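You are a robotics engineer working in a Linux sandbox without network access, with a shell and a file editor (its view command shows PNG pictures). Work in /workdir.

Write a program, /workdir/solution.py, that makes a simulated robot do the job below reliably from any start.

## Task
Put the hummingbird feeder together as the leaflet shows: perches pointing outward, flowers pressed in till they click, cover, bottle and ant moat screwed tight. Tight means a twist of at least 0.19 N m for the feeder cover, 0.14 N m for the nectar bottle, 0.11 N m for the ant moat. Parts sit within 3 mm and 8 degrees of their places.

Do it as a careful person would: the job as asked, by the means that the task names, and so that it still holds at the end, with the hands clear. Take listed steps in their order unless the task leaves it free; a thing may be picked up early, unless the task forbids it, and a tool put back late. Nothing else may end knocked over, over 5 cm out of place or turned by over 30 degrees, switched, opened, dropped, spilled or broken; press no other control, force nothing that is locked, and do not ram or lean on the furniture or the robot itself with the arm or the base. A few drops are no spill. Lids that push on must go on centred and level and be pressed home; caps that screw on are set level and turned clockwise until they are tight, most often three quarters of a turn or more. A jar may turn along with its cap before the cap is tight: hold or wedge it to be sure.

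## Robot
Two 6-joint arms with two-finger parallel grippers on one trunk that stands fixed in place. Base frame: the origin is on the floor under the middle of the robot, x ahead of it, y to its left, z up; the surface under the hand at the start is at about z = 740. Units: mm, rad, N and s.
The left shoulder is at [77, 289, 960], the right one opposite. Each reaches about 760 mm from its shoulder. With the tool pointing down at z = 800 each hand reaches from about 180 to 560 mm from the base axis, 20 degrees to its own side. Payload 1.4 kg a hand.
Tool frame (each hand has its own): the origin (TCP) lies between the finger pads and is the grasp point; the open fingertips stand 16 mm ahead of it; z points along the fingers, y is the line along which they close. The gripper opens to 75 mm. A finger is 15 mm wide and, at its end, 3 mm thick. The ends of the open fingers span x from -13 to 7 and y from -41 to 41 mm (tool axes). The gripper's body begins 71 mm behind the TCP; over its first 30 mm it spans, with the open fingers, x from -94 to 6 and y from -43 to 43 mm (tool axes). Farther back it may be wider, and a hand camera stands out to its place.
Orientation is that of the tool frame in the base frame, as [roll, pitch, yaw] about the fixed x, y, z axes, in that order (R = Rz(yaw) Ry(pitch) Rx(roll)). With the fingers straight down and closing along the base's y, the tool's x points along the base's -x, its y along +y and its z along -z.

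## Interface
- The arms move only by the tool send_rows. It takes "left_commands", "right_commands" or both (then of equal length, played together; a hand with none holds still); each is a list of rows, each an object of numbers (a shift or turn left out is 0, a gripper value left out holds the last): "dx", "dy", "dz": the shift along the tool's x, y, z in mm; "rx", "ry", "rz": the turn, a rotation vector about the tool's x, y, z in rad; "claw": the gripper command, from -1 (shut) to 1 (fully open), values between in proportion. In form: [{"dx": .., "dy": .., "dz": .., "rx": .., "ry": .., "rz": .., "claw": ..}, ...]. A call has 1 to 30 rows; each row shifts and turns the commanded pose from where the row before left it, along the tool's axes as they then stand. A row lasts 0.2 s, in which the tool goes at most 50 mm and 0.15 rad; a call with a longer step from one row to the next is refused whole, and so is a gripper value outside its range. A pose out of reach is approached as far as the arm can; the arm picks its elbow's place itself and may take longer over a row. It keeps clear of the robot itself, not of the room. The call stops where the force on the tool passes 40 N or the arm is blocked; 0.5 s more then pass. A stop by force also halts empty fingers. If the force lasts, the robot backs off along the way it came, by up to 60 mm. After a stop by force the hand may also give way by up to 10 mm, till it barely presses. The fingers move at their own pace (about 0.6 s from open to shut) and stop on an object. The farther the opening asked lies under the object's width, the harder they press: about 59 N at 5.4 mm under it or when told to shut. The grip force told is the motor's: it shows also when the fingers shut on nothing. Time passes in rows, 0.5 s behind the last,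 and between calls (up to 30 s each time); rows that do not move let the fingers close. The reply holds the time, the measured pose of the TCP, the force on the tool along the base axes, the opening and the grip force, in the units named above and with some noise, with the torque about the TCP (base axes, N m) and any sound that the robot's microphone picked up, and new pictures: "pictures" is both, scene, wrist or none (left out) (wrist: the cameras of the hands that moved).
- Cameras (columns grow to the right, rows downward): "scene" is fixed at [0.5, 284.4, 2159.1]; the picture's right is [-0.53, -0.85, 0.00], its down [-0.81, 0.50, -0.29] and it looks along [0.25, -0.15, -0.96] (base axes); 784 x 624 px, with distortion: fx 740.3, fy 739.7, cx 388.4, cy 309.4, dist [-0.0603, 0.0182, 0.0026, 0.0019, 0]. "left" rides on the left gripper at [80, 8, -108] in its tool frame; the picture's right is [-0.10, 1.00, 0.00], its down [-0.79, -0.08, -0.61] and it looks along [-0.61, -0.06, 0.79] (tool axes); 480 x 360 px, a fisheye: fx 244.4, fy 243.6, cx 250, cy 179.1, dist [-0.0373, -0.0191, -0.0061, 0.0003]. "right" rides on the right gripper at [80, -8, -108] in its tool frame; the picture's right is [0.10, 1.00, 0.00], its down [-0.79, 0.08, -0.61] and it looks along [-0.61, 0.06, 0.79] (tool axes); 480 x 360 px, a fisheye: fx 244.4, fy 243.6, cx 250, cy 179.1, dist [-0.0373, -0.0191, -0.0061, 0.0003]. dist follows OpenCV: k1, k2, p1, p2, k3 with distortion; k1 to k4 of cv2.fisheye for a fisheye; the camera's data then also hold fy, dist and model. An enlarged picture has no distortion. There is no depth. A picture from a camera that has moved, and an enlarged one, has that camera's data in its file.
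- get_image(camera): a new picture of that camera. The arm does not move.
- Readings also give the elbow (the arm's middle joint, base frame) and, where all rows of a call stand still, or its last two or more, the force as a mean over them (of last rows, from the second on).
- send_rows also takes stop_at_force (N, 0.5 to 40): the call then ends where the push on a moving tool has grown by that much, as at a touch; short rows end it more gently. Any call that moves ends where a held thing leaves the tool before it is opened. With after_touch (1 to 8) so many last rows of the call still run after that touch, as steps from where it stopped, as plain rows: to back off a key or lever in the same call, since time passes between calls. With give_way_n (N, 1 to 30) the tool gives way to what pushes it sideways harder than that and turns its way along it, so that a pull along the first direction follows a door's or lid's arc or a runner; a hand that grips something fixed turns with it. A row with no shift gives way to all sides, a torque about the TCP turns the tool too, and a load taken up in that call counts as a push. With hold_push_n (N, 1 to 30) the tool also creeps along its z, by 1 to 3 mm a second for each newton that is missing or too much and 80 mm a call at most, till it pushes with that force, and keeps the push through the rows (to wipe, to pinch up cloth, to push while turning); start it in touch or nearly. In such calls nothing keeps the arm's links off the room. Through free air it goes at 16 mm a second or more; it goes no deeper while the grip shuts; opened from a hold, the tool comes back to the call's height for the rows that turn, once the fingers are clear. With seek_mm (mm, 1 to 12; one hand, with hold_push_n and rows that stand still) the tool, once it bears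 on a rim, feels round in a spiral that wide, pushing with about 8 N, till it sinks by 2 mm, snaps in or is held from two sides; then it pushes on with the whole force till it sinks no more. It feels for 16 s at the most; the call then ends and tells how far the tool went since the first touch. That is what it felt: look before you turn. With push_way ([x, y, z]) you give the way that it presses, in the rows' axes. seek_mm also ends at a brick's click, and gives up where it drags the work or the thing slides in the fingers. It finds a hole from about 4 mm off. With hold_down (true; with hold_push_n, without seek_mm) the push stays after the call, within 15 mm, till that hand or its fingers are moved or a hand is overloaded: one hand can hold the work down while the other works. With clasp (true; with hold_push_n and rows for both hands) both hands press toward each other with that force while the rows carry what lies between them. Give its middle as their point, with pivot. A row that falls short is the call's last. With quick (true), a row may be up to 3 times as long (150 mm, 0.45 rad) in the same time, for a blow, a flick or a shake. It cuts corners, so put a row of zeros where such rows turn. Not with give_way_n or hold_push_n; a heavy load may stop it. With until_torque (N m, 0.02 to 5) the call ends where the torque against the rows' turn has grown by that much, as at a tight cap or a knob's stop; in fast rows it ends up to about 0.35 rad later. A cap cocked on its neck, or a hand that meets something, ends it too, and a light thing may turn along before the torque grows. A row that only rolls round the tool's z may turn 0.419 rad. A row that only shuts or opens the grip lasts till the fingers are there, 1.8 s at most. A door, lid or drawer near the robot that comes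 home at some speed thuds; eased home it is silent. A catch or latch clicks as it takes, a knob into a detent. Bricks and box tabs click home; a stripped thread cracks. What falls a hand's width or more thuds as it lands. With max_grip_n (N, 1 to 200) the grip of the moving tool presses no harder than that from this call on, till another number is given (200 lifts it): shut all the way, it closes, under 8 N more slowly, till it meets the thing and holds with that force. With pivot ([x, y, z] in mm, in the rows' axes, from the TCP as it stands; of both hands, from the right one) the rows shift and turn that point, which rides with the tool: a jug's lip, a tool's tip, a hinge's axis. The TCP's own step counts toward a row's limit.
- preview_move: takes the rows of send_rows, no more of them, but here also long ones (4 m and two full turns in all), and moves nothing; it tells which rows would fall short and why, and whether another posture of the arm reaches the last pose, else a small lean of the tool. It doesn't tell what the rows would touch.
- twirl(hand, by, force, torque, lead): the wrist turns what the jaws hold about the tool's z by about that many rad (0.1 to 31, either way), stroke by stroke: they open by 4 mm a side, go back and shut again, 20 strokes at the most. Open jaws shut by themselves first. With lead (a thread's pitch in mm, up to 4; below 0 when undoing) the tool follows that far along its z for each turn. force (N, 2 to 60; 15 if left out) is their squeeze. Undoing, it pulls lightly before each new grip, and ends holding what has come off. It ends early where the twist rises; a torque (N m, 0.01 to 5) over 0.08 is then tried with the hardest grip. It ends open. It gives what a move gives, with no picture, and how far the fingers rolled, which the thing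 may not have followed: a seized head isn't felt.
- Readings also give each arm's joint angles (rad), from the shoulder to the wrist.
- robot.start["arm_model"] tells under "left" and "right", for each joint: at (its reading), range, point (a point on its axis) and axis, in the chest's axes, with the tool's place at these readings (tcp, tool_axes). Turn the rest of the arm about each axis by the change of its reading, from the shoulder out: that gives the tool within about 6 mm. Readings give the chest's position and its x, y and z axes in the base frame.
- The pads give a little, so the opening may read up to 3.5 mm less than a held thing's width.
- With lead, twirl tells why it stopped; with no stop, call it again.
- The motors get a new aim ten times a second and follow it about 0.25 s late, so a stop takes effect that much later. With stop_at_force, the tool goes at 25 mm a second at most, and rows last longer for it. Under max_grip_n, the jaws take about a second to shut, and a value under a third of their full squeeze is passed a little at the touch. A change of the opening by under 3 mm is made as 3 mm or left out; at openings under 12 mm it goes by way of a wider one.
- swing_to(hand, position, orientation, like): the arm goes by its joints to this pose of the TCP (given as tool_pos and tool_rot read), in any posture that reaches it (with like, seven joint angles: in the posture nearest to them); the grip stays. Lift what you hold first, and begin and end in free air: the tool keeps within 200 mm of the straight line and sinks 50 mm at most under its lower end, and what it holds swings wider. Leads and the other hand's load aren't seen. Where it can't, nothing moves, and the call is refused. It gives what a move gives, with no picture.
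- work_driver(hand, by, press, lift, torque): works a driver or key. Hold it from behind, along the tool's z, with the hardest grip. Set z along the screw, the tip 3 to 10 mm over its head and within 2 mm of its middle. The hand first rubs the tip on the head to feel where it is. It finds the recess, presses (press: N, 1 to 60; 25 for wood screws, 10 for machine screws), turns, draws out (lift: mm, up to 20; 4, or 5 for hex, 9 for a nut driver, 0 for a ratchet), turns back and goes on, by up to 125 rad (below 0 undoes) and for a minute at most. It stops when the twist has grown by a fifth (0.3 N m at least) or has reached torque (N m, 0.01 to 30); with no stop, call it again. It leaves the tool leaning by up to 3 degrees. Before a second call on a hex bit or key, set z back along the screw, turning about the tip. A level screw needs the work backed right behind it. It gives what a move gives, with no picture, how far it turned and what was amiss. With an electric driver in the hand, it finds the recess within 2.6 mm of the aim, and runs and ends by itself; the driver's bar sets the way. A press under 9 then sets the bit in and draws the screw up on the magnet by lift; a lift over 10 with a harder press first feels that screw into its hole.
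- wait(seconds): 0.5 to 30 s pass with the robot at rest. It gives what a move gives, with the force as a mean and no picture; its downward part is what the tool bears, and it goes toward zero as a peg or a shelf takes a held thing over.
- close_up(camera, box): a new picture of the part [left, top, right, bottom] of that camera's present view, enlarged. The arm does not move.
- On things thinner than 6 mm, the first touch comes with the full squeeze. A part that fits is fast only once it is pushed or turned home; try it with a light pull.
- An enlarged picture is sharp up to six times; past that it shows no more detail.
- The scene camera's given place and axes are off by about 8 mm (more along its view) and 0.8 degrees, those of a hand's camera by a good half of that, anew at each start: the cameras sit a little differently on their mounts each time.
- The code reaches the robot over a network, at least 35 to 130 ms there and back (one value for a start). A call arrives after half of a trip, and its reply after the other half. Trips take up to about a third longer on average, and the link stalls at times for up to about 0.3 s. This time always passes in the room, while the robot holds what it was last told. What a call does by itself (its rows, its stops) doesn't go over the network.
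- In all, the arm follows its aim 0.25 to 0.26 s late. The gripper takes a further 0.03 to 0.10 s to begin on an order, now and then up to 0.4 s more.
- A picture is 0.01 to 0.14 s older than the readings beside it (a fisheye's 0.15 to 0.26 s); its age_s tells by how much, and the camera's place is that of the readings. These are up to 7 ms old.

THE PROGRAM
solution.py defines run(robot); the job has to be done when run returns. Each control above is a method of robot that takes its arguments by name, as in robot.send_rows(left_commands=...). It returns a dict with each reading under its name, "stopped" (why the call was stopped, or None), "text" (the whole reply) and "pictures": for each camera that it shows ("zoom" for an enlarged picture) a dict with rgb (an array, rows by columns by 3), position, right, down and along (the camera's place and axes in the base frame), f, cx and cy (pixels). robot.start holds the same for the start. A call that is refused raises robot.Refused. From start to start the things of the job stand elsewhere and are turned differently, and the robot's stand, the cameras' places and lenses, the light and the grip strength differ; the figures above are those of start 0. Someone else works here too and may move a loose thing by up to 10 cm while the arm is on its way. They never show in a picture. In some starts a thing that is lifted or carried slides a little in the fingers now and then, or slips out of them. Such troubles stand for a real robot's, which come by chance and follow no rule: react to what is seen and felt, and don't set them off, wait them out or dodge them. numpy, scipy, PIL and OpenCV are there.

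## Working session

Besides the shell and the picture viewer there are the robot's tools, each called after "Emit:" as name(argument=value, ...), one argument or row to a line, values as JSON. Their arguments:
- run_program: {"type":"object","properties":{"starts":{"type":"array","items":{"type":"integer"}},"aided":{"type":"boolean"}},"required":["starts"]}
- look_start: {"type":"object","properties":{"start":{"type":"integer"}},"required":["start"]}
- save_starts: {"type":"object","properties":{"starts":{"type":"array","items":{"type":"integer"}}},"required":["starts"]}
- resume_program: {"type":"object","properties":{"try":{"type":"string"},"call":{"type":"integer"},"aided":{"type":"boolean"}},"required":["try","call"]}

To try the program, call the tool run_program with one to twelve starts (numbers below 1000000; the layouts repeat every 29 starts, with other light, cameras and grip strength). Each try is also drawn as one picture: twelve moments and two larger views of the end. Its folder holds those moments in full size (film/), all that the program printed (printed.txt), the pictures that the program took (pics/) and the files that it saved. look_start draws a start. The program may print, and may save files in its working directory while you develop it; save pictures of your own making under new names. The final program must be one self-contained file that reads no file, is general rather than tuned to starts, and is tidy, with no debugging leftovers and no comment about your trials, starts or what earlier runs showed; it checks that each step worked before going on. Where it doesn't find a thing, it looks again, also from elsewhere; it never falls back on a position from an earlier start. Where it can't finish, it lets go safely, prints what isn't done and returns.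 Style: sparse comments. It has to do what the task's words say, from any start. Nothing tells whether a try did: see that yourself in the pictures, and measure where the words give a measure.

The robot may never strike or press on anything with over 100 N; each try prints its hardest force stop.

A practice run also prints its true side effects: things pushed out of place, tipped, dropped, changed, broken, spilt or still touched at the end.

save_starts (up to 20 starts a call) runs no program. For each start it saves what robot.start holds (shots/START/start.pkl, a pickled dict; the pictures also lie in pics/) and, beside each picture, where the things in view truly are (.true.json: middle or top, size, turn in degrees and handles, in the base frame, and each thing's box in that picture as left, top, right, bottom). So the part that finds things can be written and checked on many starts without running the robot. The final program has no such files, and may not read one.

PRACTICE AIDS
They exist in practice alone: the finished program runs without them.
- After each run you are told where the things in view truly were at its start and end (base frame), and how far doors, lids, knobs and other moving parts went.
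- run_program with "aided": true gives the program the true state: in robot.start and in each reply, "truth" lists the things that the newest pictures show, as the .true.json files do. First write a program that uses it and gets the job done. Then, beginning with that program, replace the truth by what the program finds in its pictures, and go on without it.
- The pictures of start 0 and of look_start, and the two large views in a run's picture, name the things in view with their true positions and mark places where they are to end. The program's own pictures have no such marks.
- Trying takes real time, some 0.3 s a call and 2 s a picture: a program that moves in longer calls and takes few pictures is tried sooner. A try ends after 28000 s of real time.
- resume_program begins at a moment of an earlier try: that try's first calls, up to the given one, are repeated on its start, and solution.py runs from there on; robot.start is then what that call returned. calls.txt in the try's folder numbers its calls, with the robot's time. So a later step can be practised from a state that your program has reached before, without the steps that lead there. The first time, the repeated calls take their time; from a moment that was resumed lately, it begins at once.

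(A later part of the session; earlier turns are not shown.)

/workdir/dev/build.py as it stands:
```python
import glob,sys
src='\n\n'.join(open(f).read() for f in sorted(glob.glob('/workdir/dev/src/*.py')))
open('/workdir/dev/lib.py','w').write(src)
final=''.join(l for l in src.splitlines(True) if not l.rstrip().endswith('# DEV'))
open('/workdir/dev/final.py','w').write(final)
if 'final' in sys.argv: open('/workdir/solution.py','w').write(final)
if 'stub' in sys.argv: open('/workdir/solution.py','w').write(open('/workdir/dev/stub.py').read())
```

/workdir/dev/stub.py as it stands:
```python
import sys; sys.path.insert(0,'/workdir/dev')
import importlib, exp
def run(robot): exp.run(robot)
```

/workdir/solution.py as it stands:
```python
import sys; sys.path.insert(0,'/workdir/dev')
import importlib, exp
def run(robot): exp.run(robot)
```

```bash
cd /workdir/dev; python build.py; sed -n 1,580p final.py
```

```text
"""Assembles the hummingbird feeder: cover, perches, flowers, bottle, ant moat.

Lengths are in mm and angles in degrees; poses are 4 x 4 matrices.
"""
import contextlib
import copy
import functools
import itertools

import cv2
import numpy as np
from scipy.ndimage import map_coordinates
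from scipy.spatial import ConvexHull, cKDTree
from scipy.spatial.transform import Rotation

TABLE = 740.0
SIDE = {'left': 1.0, 'right': -1.0}
X, Y, Z = range(3)
FIFTHS = np.arange(5) * 72.0


class Setback(Exception):
    """A step went wrong, but may be tried again."""


class NoWay(Setback):
    """No path for an arm was found; it has not moved."""


class Bump(Setback):
    """An arm met something."""


class Unfinished(Exception):
    """The job cannot go on."""


# ---------------------------------------------------------------- geometry

def norm(v):
    return np.linalg.norm(v, axis=-1)


def unit(v):
    return v / np.maximum(norm(v), 1e-9)[..., None]


def frame(rotation=np.eye(3), place=(0, 0, 0)):
    pose = np.eye(4)
    pose[:3, :3], pose[:3, 3] = rotation, place
    return pose


def shift(x=0.0, y=0.0, z=0.0):
    return frame(place=(x, y, z))


def turn(axis, angle):
    angle = np.radians(angle)
    pose = np.tile(np.eye(4), np.shape(angle) + (1, 1))
    a, b = (axis + 1) % 3, (axis + 2) % 3
    pose[..., a, a] = pose[..., b, b] = np.cos(angle)
    pose[..., b, a] = np.sin(angle)
    pose[..., a, b] = -np.sin(angle)
    return pose


def inverse(pose):
    return np.linalg.inv(pose)


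def moved(pose, points):
    return np.asarray(points, float) @ pose[:3, :3].T + pose[:3, 3]


def twist(step):
    return frame(cv2.Rodrigues(np.radians(np.array(step[3:], float)))[0], step[:3])


def untwist(pose):
    return np.r_[pose[:3, 3], np.degrees(Rotation.from_matrix(pose[:3, :3]).as_rotvec())]


def gap(a, b):
    """Distance and angle between two poses."""
    step = untwist(inverse(a) @ b)
    return norm(step[:3]), norm(step[3:])


def alike(a, b, distance=12, angle=14):
    return all(np.less(gap(a, b), (distance, angle)))


def adjoint(pose):
    rotation = pose[:3, :3]
    lever = np.radians(np.cross(pose[:3, 3], rotation.T).T)
    return np.block([[rotation, lever], [np.zeros((3, 3)), rotation]])


def tilt(pose):
    return np.degrees(np.arccos(np.clip(pose[..., 2, 2], -1, 1)))


def levelled(pose):
    """The pose with its z axis set upright by the least turn."""
    axis = unit(np.cross(pose[:3, 2], (0, 0, 1.0)))
    return frame(twist(np.r_[0, 0, 0, axis * tilt(pose)])[:3, :3] @ pose[:3, :3], pose[:3, 3])


def pointing_down(place, yaw=0.0, lean=0.0, roll=0.0):
    """Tool pose with the fingers down, leaning by lean towards the heading yaw."""
    return shift(*place) @ turn(Z, yaw) @ turn(Y, 180 - lean) @ turn(Z, roll)


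# -------------------------------------------------------------- kinematics

JOINTS = ((Z, (0, 0, 0)), (Y, (20, 0, 0)), (Y, (0, 0, 264)),
          (Y, (-60, 0, 245)), (X, (0, 0, 74)), (Z, (0, 0, 35.3)))
FLANGE = shift(44, 0, 131)
LOWEST = np.array([-148.0, -28, 17, -88, -88, -118])
HIGHEST = np.array([148.0, 118, 175, 88, 88, 118])
MASSES = ((1, 1.2, (0, 0, 132)), (2, 1.0, (-50, 0, 125)), (3, 0.45, (0, 0, 60)),
          (4, 0.4, (0, 0, 20)), (5, 0.75, (5, 0, 40)))


def links(angles):
    """Frames of the six joints and the tool, in the shoulder's frame."""
    pose, frames = np.eye(4), []
    for (axis, offset), angle in zip(JOINTS, np.moveaxis(angles, -1, 0)):
        pose = pose @ shift(*offset) @ turn(axis, angle)
        frames.append(pose)
    return frames + [pose @ FLANGE]


def joint_angles(pose):
    """Angles that reach tool poses in the shoulder's frame, and the stretch to spare."""
    wrist = pose[..., :3, 3] - 44 * pose[..., :3, 0] - 166.3 * pose[..., :3, 2]
    swing = np.degrees(np.arctan2(wrist[..., 1], wrist[..., 0]))
    hand = turn(Z, -swing) @ pose
    pitch = np.arctan2(hand[..., 0, 2], hand[..., 2, 2]) % (2 * np.pi)
    out = norm(wrist[..., :2]) - 20 - 74 * np.sin(pitch)
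    up = wrist[..., 2] - 74 * np.cos(pitch)
    upper, fore = 264.0, np.hypot(60, 245)
    bend = np.arccos(np.clip((out ** 2 + up ** 2 - upper ** 2 - fore ** 2) / (2 * upper * fore), -1, 1))
    lift = np.arctan2(out, up) - np.arctan2(fore * np.sin(bend), upper + fore * np.cos(bend))
    elbow = bend + np.arctan2(60, 245)
    rest = np.degrees([lift, elbow, pitch - lift - elbow, -np.arcsin(np.clip(hand[..., 1, 2], -1, 1)),
                       np.arctan2(hand[..., 1, 0], hand[..., 1, 1])])
    return np.stack([swing, *rest], -1), upper + fore - np.hypot(out, up)


def weight_torques(angles):
    frames, torques = links(angles), np.zeros(6)
    for link, mass, middle in MASSES:
        place = moved(frames[link], middle)
        for j in range(link + 1):
            axis, lever = frames[j][:3, JOINTS[j][0]], place - frames[j][:3, 3]
            torques[j] += (axis[1] * lever[0] - axis[0] * lever[1]) * mass * 0.00981
    return torques


# ------------------------------------------------------------------ shapes

def lathe(profile, sides=32, centre=(0, 0)):
    angle = np.arange(sides) * 2 * np.pi / sides
    ring = np.c_[np.cos(angle), np.sin(angle)] * 2 / (1 + np.cos(np.pi / sides))
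    return np.vstack([np.c_[centre + radius * ring, np.full(sides, z)] for radius, z in profile])


def box(xs, ys, zs):
    return np.array(list(itertools.product(xs, ys, zs)), float)


def bevelled(xs, ys, zs, bevel):
    bounds = np.array([xs, ys, zs])
    return np.vstack([box(*(bounds + np.outer(inset, (bevel, -bevel)))) for inset in 1 - np.eye(3)])


def rod(start, end, radius, sides=12):
    along = np.subtract(end, start)
    axes = np.linalg.svd(along[None])[2][::-1].T
    axes[:, 2] = unit(along)
    return moved(frame(axes, start), lathe([(radius, 0), (radius, norm(along))], sides))


def fivefold(points):
    return [moved(turn(Z, angle), points) for angle in FIFTHS]


class Convex:
    def __init__(self, corners, colour=None):
        self.corners, self.colour = corners, colour
        self.low, self.high = corners.min(0), corners.max(0)
        self.centre, self.radius = (self.low + self.high) / 2, norm(self.high - self.low) / 2
        hull = ConvexHull(corners)
        self.faces, self.planes = corners[hull.simplices], np.unique(hull.equations.round(4), axis=0)

    def entry(self, eye, rays):
        """How many of their lengths the rays run before they enter."""
        slope = rays @ self.planes[:, :3].T
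        run = -(self.planes[:, :3] @ eye + self.planes[:, 3]) / np.where(slope == 0, 1e-12, slope)
        near, far = np.where(slope < 0, run, -np.inf).max(1), np.where(slope < 0, np.inf, run).min(1)
        return np.where((0 < near) & (near < far), near, np.inf)

    def distance(self, points, limit):
        inside = (points > self.low - limit) & (points < self.high + limit)
        near = points[inside[:, 0] & inside[:, 1] & inside[:, 2]]
        return (near @ self.planes[:, :3].T + self.planes[:, 3]).max(1).min(initial=limit)

    def surface(self, spacing):
        points = [self.corners]
        for face in self.faces:
            count = int(norm(face - np.roll(face, 1, 0)).max() / spacing * 1.5) + 1
            a, b = np.nonzero(np.tri(count + 1))
            points.append(np.c_[count - a, a - b, b] @ face / count)
        points = np.vstack(points)
        return points[np.unique((points / spacing).round(), axis=0, return_index=True)[1]]


class Shape:
    """Convex pieces, with the dark holes and red rings drawn on them."""

    def __init__(self, name, colour, pieces, holes=(), rings=(), pale=(), folds=1, spacing=3.0, berth=0.0):
        self.name, self.colour, self.holes, self.rings = name, colour, list(holes), rings
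        self.symmetries = turn(Z, np.arange(folds) * 360 / folds)
        self.pieces = [Convex(p, colour) for p in pieces] + [Convex(p, 'pale') for p in pale]
        self.corners = np.vstack([piece.corners for piece in self.pieces])
        self.centre = (self.corners.min(0) + self.corners.max(0)) / 2
        self.radius = norm(self.corners - self.centre).max()
        self.hull = self.corners[ConvexHull(self.corners).vertices]
        self.spacing, self.berth, self.core = spacing, berth, max(self.pieces, key=lambda piece: piece.radius)

    def surface(self):
        points = np.vstack([piece.surface(self.spacing) for piece in self.pieces])
        return points + np.sign(points) * (self.berth, self.berth, 0)

    def carrying(self, parts):
        """A copy that includes other shapes, given with their poses on this one and whether their turn is known."""
        whole = copy.copy(self)
        whole.pieces = self.pieces + [Convex(moved(pose, piece.corners), piece.colour)
                                      for shape, pose, _ in parts for piece in shape.pieces]
        whole.holes = self.holes + [moved(pose, hole) for shape, pose, sure in parts if sure for hole in shape.holes]
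        return whole

    def nearest(self, pose, other):
        """Of the poses that look just like pose, the one most like other."""
        twins = pose @ self.symmetries
        return twins[(twins[:, :3, :3] * other[:3, :3]).sum((1, 2)).argmax()]

    def resting(self, pose, place, floor=TABLE):
        """The shape, turned as pose, with its middle over place and its foot on the floor."""
        corners = self.corners @ pose[:3, :3].T
        middle = pose[:2, :3] @ self.centre
        return frame(pose[:3, :3], (*(place[:2] - middle), floor - corners[:, 2].min()))


LUG_RADIUS, LUG_TOP = 74.3, 15.25
PORT_RADIUS, COVER_FACE, SOCKET_TOP = 43.5, 11.9, 29.2
PEG, STEM = 11.73, 8.2
MOAT_RING = [(7.75 * np.cos(a), 0, 56 + 7.75 * np.sin(a)) for a in np.arange(13) * np.pi / 6]

BASIN = Shape('basin', 'red',
              [lathe([(59.3, 3.2), (59.3, 26.6)], 48)] + fivefold(box((54, 87), (-9.75, 9.75), (0, LUG_TOP))),
              fivefold(box((LUG_RADIUS - 4.1, LUG_RADIUS + 4.1), (-5.06, 5.06), [LUG_TOP])), folds=5, spacing=4)
COVER = Shape('cover', 'red',
              [lathe([(64.2, 0), (64.2, 9.9), (62.2, COVER_FACE)], 48), lathe([(18.4, COVER_FACE), (18.4, SOCKET_TOP)])],
              fivefold(lathe([(4.1, COVER_FACE)], 16, (PORT_RADIUS, 0))) + [lathe([(13.3, SOCKET_TOP)], 24)],
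              folds=5, spacing=4)
PERCH = Shape('perch', 'green',
              [bevelled((-6.57, 12.03), (-7.8, 7.8), (0, 13.74), 0.63), bevelled((-3.62, 3.62), (-4.81, 4.81), (-PEG, 1), 0.69),
               rod((11, 0, 7.88), (35.95, 0, 7.88), 2.68), rod((35.95, -17.63, 7.88), (35.95, 17.63, 7.88), 2.68)], spacing=2)
FLOWER = Shape('flower', 'yellow',
               [lathe([(6.82, 0), (6.82, 11.3), (5.55, 12.6)], 20), lathe([(2.3, -STEM), (3.76, 1.46 - STEM), (3.76, 0)], 16)]
               + fivefold(lathe([(6.75, 0), (6.75, 2.2), (6.55, 2.7)], 20) * (1.137, 1, 1) + (6.4, 0, 0)),
               [lathe([(1.55, 12.6)], 12)], folds=5, spacing=2)
BOTTLE = Shape('bottle', 'red', [lathe([(2.65, 162.6), (2.65, 172.3), (1.9, 173.4)], 12), lathe([(11.8, 158), (11.8, 162.6)], 20)],
               rings=[(27.75, 67.2), (27.75, 95.4), (27.75, 123.4)], folds=72, spacing=5,
               pale=[lathe([(13, 0), (13, 23.8)]), lathe([(13, 23.8), (23.9, 30.7), (27, 38.6), (27.7, 48.3), (27.7, 146.2),
                                                          (23.8, 154.3), (11, 157.9)])])
MOAT = Shape('moat', 'red',
             [lathe([(13.8, 0), (13.8, 12)]), lathe([(20.8, 12), (22.1, 14.7), (22.1, 34.8)]), rod((0, 0, 34.8), (0, 0, 48.3), 2.2)]
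             + [rod(a, b, 1.72, 6) for a, b in zip(MOAT_RING, MOAT_RING[1:])], folds=2)
BOARD = Shape('board', 'wood', [bevelled((-135, 135), (-65, 65), (0, 20), 1.5)], folds=2, spacing=5, berth=1.0)
BLOCK = Shape('block', 'wood', [bevelled((-50, 50), (-45, 45), (0, 30), 1.5)], [lathe([(13.4, 30)], 24)],
              folds=2, spacing=5, berth=1.0)

# Sections through a finger: z, front x, back x, outer y, inner y.
FINGER = ((16, 4.9, -6.8, 2.5, 0), (15, 5.9, -7.8, 2.7, 0), (-10, 5.4, -27.7, 7.5, 0.5), (-28, 6.3, -45.7, 14.2, 2.1),
          (-42, 6.1, -68, 20.5, 2), (-50, 7, -92, 24, 0), (-64, 7, -92, 24, 0))
MOUNT = {'left': frame(cv2.Rodrigues(np.array([-0.4955, -0.5472, 1.6019]))[0], (79.8, 8, -108.1)),
         'right': frame(cv2.Rodrigues(np.array([-0.5334, -0.4834, 1.4164]))[0], (79.8, -8, -108.8))}


def fingers(opening, spans=((0, 3), (2, 4), (3, 5), (4, 7)), fullness=0.5):
    return [np.array([(x, side * (opening / 2 + y), z) for z, front, back, outer, inner in FINGER[first:last]
                      for x, y in ((front, inner), (back, inner), (front, outer),
                                   (front - 3 + fullness * (back - front), outer))])
            for side in (1, -1) for first, last in spans]


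def pad_depth(points):
    """How far points in the tool's frame lie inside the outline of the finger pads."""
    x, z = points[:, 0], points[:, 2]
    return np.minimum(np.minimum(16 - z, 5.7 - x), 0.78 * x - 0.62 * z + 15.4)


def gripper(opening):
    return gripper_shape(round(opening))


@functools.cache
def gripper_shape(opening):
    body = [box((-97, 12), (-46, 46), (-100, -59)), lathe([(38, -175), (38, -100)], 10, (-44, 0)),
            box((42, 100), (-22, 22), (-132, -101)), box((0, 42), (-14, 14), (-140, -108))]
    return Shape('gripper', 'black', fingers(opening) + body, spacing=20)


# ------------------------------------------------------------------ vision

def white_balance(rgb):
    pixels = rgb.reshape(-1, 3)[::7].astype(np.float32)
    top = pixels.max(1)
    grey = pixels[(top > 60) & (top < 250) & (pixels.min(1) > 0.72 * top)]
    return 1 / np.median(grey / grey.mean(1, keepdims=True), 0) if len(grey) > 200 else np.ones(3, np.float32)


def given_pose(data):
    return frame(np.array([data['right'], data['down'], data['along']]).T, data['position'])


class Lens:
    def __init__(self, data):
        self.focal = np.array([data['f'], data.get('fy', data['f'])], float)
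        self.middle = np.array([data['cx'], data['cy']], float)
        self.size = np.array(data['rgb'].shape[1::-1])
        self.bend, self.fisheye = data.get('dist'), data.get('model') == 'fisheye'

    def pixels(self, points):
        flat = points[..., :2] / np.maximum(points[..., 2:], 1e-3)
        if self.fisheye:
            angle = np.arctan(norm(flat))[..., None]
            flat = unit(flat) * angle * np.polyval([*self.bend[::-1], 1], angle ** 2)
        elif self.bend is not None:
            square = (flat ** 2).sum(-1, keepdims=True)
            flat = flat * (1 + self.bend[0] * square + self.bend[1] * square ** 2)
        return flat * self.focal + self.middle

    def ray(self, pixel):
        flat = wanted = (np.asarray(pixel) - self.middle) / self.focal
        for _ in range(30):
            seen = (self.pixels(np.r_[flat, 1]) - self.middle) / self.focal
            flat = flat + (wanted - seen) * (1 + self.fisheye * min(flat @ flat, 1.5))
        return unit(np.r_[flat, 1])

    def shows(self, pixels, border=3):
        return ((pixels >= border) & (pixels < self.size - border)).all(-1)


class Picture(Lens):
    def __init__(self, data, camera, balance):
        super().__init__(data)
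        self.camera, self.maps = camera, {}
        self.rgb = cv2.GaussianBlur(data['rgb'].astype(np.float32) * balance, (0, 0), 0.8)

    def colour(self, name):
        """How strong a colour is in each pixel, and which pixels have it (0.5: maybe)."""
        if name not in self.maps:
            r, g, b = cv2.split(self.rgb)
            value = np.maximum(np.maximum(r, g), b) + 12
            if name == 'red':
                strength = r - np.maximum(g, b)
                has = (strength > 0.2 * value) & (g - b < 0.3 * strength)
            elif name == 'green':
                strength = np.maximum(g - np.maximum(r, b), np.minimum(g - 2 * b, 4 * g - 3 * r) * (value < 70))
                has = strength > 0.13 * value
            elif name == 'yellow':
                strength = np.maximum(g - b - 0.2 * value, 0)
                has = np.searchsorted((0.06, 0.18), strength / value) / 2 * (r > 0.9 * g) * (g > 0.52 * r)
            elif name == 'wood':
                strength = r - b
                has = (strength > 0.16 * value) & (g > 0.7 * r) & (g < 0.99 * r) & (value > 70)
                has &= self.colour('yellow')[1] == 0
            elif name == 'ring':
                patch = np.ones((9, 9), np.uint8)
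                ground = cv2.morphologyEx(self.rgb, cv2.MORPH_CLOSE, patch)
                pale = (ground.min(2) > 70) & (ground[..., 0] < 1.14 * ground[..., 1:].min(2))
                strength = cv2.morphologyEx((r - g) / value, cv2.MORPH_TOPHAT, patch)
                strength *= cv2.erode(pale.astype(np.uint8), patch[2:, 2:])
                has = strength > 0.05
            elif name == 'maroon':
                strength = -self.rgb.mean(2)
                has = (value < 80) & (r > np.maximum(g, b))
            elif name == 'black':
                strength = -self.rgb.mean(2)
                has = (value < 95) & (value - 12 - self.rgb.min(2) < 25)
            else:
                strength, has = self.rgb.min(2) if name == 'pale' else value, value > 80
            self.maps[name] = strength, has.astype(np.float32)
        return self.maps[name]

    def paint(self, pieces, pose, canvas=None, scale=1.0, corner=(0, 0)):
        canvas = np.zeros(self.size[::-1], np.uint8) if canvas is None else canvas
        for piece in pieces:
            points = moved(pose, piece.corners)
            if points[:, 2].min() > 5:
                pixels = (self.pixels(points) * scale - corner) * 8
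                cv2.fillConvexPoly(canvas, cv2.convexHull(pixels.astype(np.int32)), 1, shift=3)
        return canvas

    def edges(self, kind, pixels, normals, reach):
        """Offsets along the normals to the nearest edges of a kind, and which were found."""
        step = max(0.5, reach / 20)
        count, pad = int(reach / step) + 1, int(round(max(2.5, 2 * step) / step))
        offsets = np.arange(-count - pad, count + pad + 1) * step
        lines = (pixels[:, None] + offsets[:, None] * normals[:, None]).astype(np.float32)
        strength, has = (cv2.remap(image, lines, None, cv2.INTER_LINEAR, borderMode=cv2.BORDER_REPLICATE)
                         for image in self.colour(kind))
        near = max(1, int(1 / step))

        def at(values, offset):
            return values[:, pad + offset:pad + offset + 2 * count + 1]

        inner, outer = at(strength, -pad), at(strength, pad)
        fall = at(strength, -near) - at(strength, near)
        if kind == 'ring':
            response = at(strength, 0) / 0.1 * at(has, 0)
        elif kind == 'hole':
            response = -fall / (0.25 * outer) * (inner < 0.82 * outer)
        elif kind == 'pale':
            response = abs(fall) / 12
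        elif kind == 'black':
            response = fall / 25 * (outer < 1.35 * inner) * at(has, -pad)
        elif kind == 'maroon':
            response = fall / 40 * (outer < 2 * inner - 30) * at(has, -pad)
        else:
            response = fall / (0.2 * abs(inner) + 4) * (outer < 0.55 * inner) * (at(has, -pad) > 0.4)
        offsets = offsets[pad:-pad]
        peak = np.clip((response * np.exp(-(offsets / reach) ** 2)).argmax(1), 1, 2 * count - 1)
        rows = np.arange(len(peak))
        before, top, after = ((response if kind in ('ring', 'pale') else abs(fall))[rows, peak + i] for i in (-1, 0, 1))
        between = np.clip((before - after) / np.minimum(2 * (before - 2 * top + after), -1e-6), -1, 1)
        offsets, found = offsets[peak] + between * step, response[rows, peak] > 0.45
        if kind == 'red' and not found.all():
            offsets[~found], found[~found] = self.edges('maroon', pixels[~found], normals[~found], reach)
        return offsets, found


def rim(corners, pose, picture, spacing):
    """Points along the outline of a convex body, and its outward normals in the picture."""
    pixels = picture.pixels(moved(pose, corners))
    first = cv2.convexHull(pixels.astype(np.float32), returnPoints=False)[:, 0]
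    last = np.roll(first, -1)
    sides = pixels[last] - pixels[first]
    ends = np.cumsum(norm(sides))
    count = int(np.clip(ends[-1] / spacing, 10, 400))
    along = (np.arange(count) + 0.5) * ends[-1] / count
    side = np.minimum(np.searchsorted(ends, along), len(ends) - 1)
    short = ((ends[side] - along) / (norm(sides)[side] + 1e-9))[:, None]
    return corners[first[side]] * short + corners[last[side]] * (1 - short), unit(sides[side, ::-1] * (1, -1))


def outline(shape, pose, picture, others):
    """The shape's visible edges, by kind, as points on it and normals in the picture."""
    eye = inverse(pose)[:3, 3]
    spacing = max(3.0, shape.radius * picture.focal[0] / pose[2, 3] / 28)
    found = [(piece.colour, piece, *rim(piece.corners, pose, picture, spacing)) for piece in shape.pieces]
    found += [('hole', None, *rim(hole, pose, picture, spacing * 0.35)) for hole in shape.holes if eye[2] > hole[0, 2]]
    for radius, height in shape.rings:
        circle = lathe([(radius + 0.3, height)], 90)
        along = np.diff(picture.pixels(moved(pose, np.vstack([circle, circle[:1]]))), axis=0)
        facing = (unit(circle[:, :2]) * unit(eye - circle)[:, :2]).sum(1) > 0.15
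        found.append(('ring', None, circle[facing], unit(along[facing, ::-1] * (1, -1))))
    kinds = np.concatenate([[kind] * len(points) for kind, _, points, _ in found])
    owners = np.concatenate([[id(piece)] * len(points) for _, piece, points, _ in found])
    points, normals = (np.vstack([row[i] for row in found]) for i in (2, 3))
    seen, border = moved(pose, points), owners != id(None)
    beside = np.c_[normals * seen[:, 2:] / picture.focal[0], np.zeros(len(seen))]
    keep = picture.shows(picture.pixels(seen), 4) & (seen[:, 2] > 20)
    for piece in shape.pieces:
        rows = np.flatnonzero(keep & (owners != id(piece)))
        for offset in (1, 4):
            run = piece.entry(eye, (seen[rows] + offset * border[rows, None] * beside[rows]) @ pose[:3, :3])
            same = border[rows] & (kinds[rows] == piece.colour)
            keep[rows[run < np.where(same, np.inf, 0.97)]] = False
    for other, place in others:
        for piece in other.pieces:
            centre = moved(place, piece.centre)
            rows = np.flatnonzero(keep & (norm(np.cross(unit(seen), centre)) < piece.radius + 5))
            for offset in (-4, 4) if len(rows) else ():
                run = piece.entry(inverse(place)[:3, 3], (seen[rows] + offset * beside[rows]) @ place[:3, :3])
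                keep[rows[run < np.where(kinds[rows] == piece.colour, np.inf, 0.98)]] = False
    return kinds[keep], points[keep], normals[keep]


class Match:
    """A shape's pose in a camera's frame, drawn on to the edges of a picture."""

    def __init__(self, shape, picture, pose, spread, others=(), reach=20.0):
        self.pose, self.score, self.hits, self.merit = pose, 0.0, 0.0, -np.inf
        start, prior = pose, np.zeros((7, 7))
        prior[:6, :6], prior[6, 6] = np.linalg.inv(spread), 6.0
        swell = 0.0
        for reach in [*(reach * 0.65 ** np.arange(int(np.log(max(reach / 3, 1)) / 0.43) + 1)), 3.0, 3.0]:
            if moved(self.pose, shape.centre)[2] < 30:
                return
            kinds, points, normals = outline(shape, self.pose, picture, others)
            if len(points) < 12:
                return
            goals = picture.pixels(moved(self.pose, points))
            found = np.zeros(len(points), bool)
            for kind in set(kinds):
                rows = kinds == kind
                offsets, found[rows] = picture.edges(kind, goals[rows], normals[rows], reach)
                goals[rows] += offsets[:, None] * normals[rows]
            trust = found * np.where(kinds == 'pale', 0.3, 1.0) / (reach / 3) ** 2
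            swells = np.select([kinds == 'hole', kinds == 'ring'], [-1.0, 0.0], 1.0)
            for _ in range(3):
                seen = moved(self.pose, points)
                misses = ((picture.pixels(seen) - goals) * normals).sum(1) + swell * swells
                slope = np.c_[normals, -(normals * seen[:, :2]).sum(1) / seen[:, 2]] * picture.focal[0] / seen[:, 2:]
                slope = slope @ self.pose[:3, :3]
                slope = np.c_[slope, np.radians(np.cross(points, slope)), swells]
                weights = trust / (1 + (misses / (reach / 4)) ** 2)
                info, pull = slope.T @ (slope * weights[:, None]), slope.T @ (weights * misses)
                step = -np.linalg.solve(info + prior, pull + prior @ np.r_[untwist(inverse(start) @ self.pose), swell])
                self.pose, swell = self.pose @ twist(step[:6]), swell + step[6]
        # The quadratic cost that the picture alone sets about the pose, with the swell taken out.
        pull = pull + info @ step + prior[6] * swell
        link = info[:6, 6] / (info[6, 6] + prior[6, 6])
        self.info, self.pull = info[:6, :6] - np.outer(link, info[6, :6]), pull[:6] - link * pull[6]
        hits = found * np.clip(1.6 - abs(misses) / 1.3, 0, 1)
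        weights = np.where(kinds == 'pale', 0.4, 1.0)
        self.score, self.hits, self.merit = np.average(hits, weights=weights), hits @ weights, (hits - 0.55) @ weights


def search(shape, picture, poses, spread, others, tries=8):
    """Matches for the poses whose silhouettes, shifted freely, cover the picture best."""
    middle = moved(poses[0], shape.centre)
    size = shape.radius * picture.focal[0] / middle[2]
    scale = min(1.0, (60 if shape.rings else 26) / size)
    half = int(size * scale * 1.35) + 2
    worths, ranked = {}, []
    for colour in {piece.colour for piece in shape.pieces} - {'pale'}:
        hidden, covered = np.zeros((2, *picture.size[::-1]), np.uint8)
        for other, place in others:
            picture.paint(other.pieces, place, hidden if other.colour in (colour, 'black') else covered)
        worth = np.maximum(2 * picture.colour(colour)[1] - 1, 0.7 * covered - 1)
        if shape.rings:
            worth = cv2.GaussianBlur(np.minimum(picture.colour('ring')[0], 0.2) - 0.01, (0, 0), 1 / scale)
        worth = cv2.resize(worth * (1 - hidden), None, fx=scale, fy=scale, interpolation=cv2.INTER_AREA)
        worths[colour] = np.pad(worth.astype(np.float32), half)
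    for pose in poses:
        centre, covers = moved(pose, shape.centre), 0
        corner = picture.pixels(centre) * scale - half
        for colour, worth in worths.items():
            stamp = np.zeros((2 * half + 1,) * 2, np.float32)
            picture.paint([piece for piece in shape.pieces if piece.colour == colour], pose, stamp, scale, corner)
            for radius, height in shape.rings:
                circle = lathe([(radius, height)], 120)
                circle = circle[(circle[:, :2] * (inverse(pose)[:3, 3] - circle)[:, :2]).sum(1) > 0]
                pixels = np.clip(picture.pixels(moved(pose, circle)) * scale - corner, 0, 2 * half).round().astype(int)
                stamp[pixels[:, 1], pixels[:, 0]] = 1
            covers = covers + cv2.matchTemplate(worth, stamp, cv2.TM_CCORR)
        _, cover, _, where = cv2.minMaxLoc(covers)
        ray = np.r_[((np.array(where) + 0.5) / scale - 0.5 - picture.middle) / picture.focal, 1]
        ranked.append((-cover, len(ranked), shift(*(unit(ray) * norm(centre) - centre)) @ pose))
    chosen = []
    for _, _, pose in sorted(ranked):
        if len(chosen) < tries and all(gap(pose, other)[1] > 11 for other in chosen):
            chosen.append(pose)
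    return [Match(shape, picture, pose, spread, others, max(8.0, size / 7)) for pose in chosen]


# -------------------------------------------------------------- estimation

def variance(*spreads):
    return np.diag(np.square(spreads, dtype=float))
```

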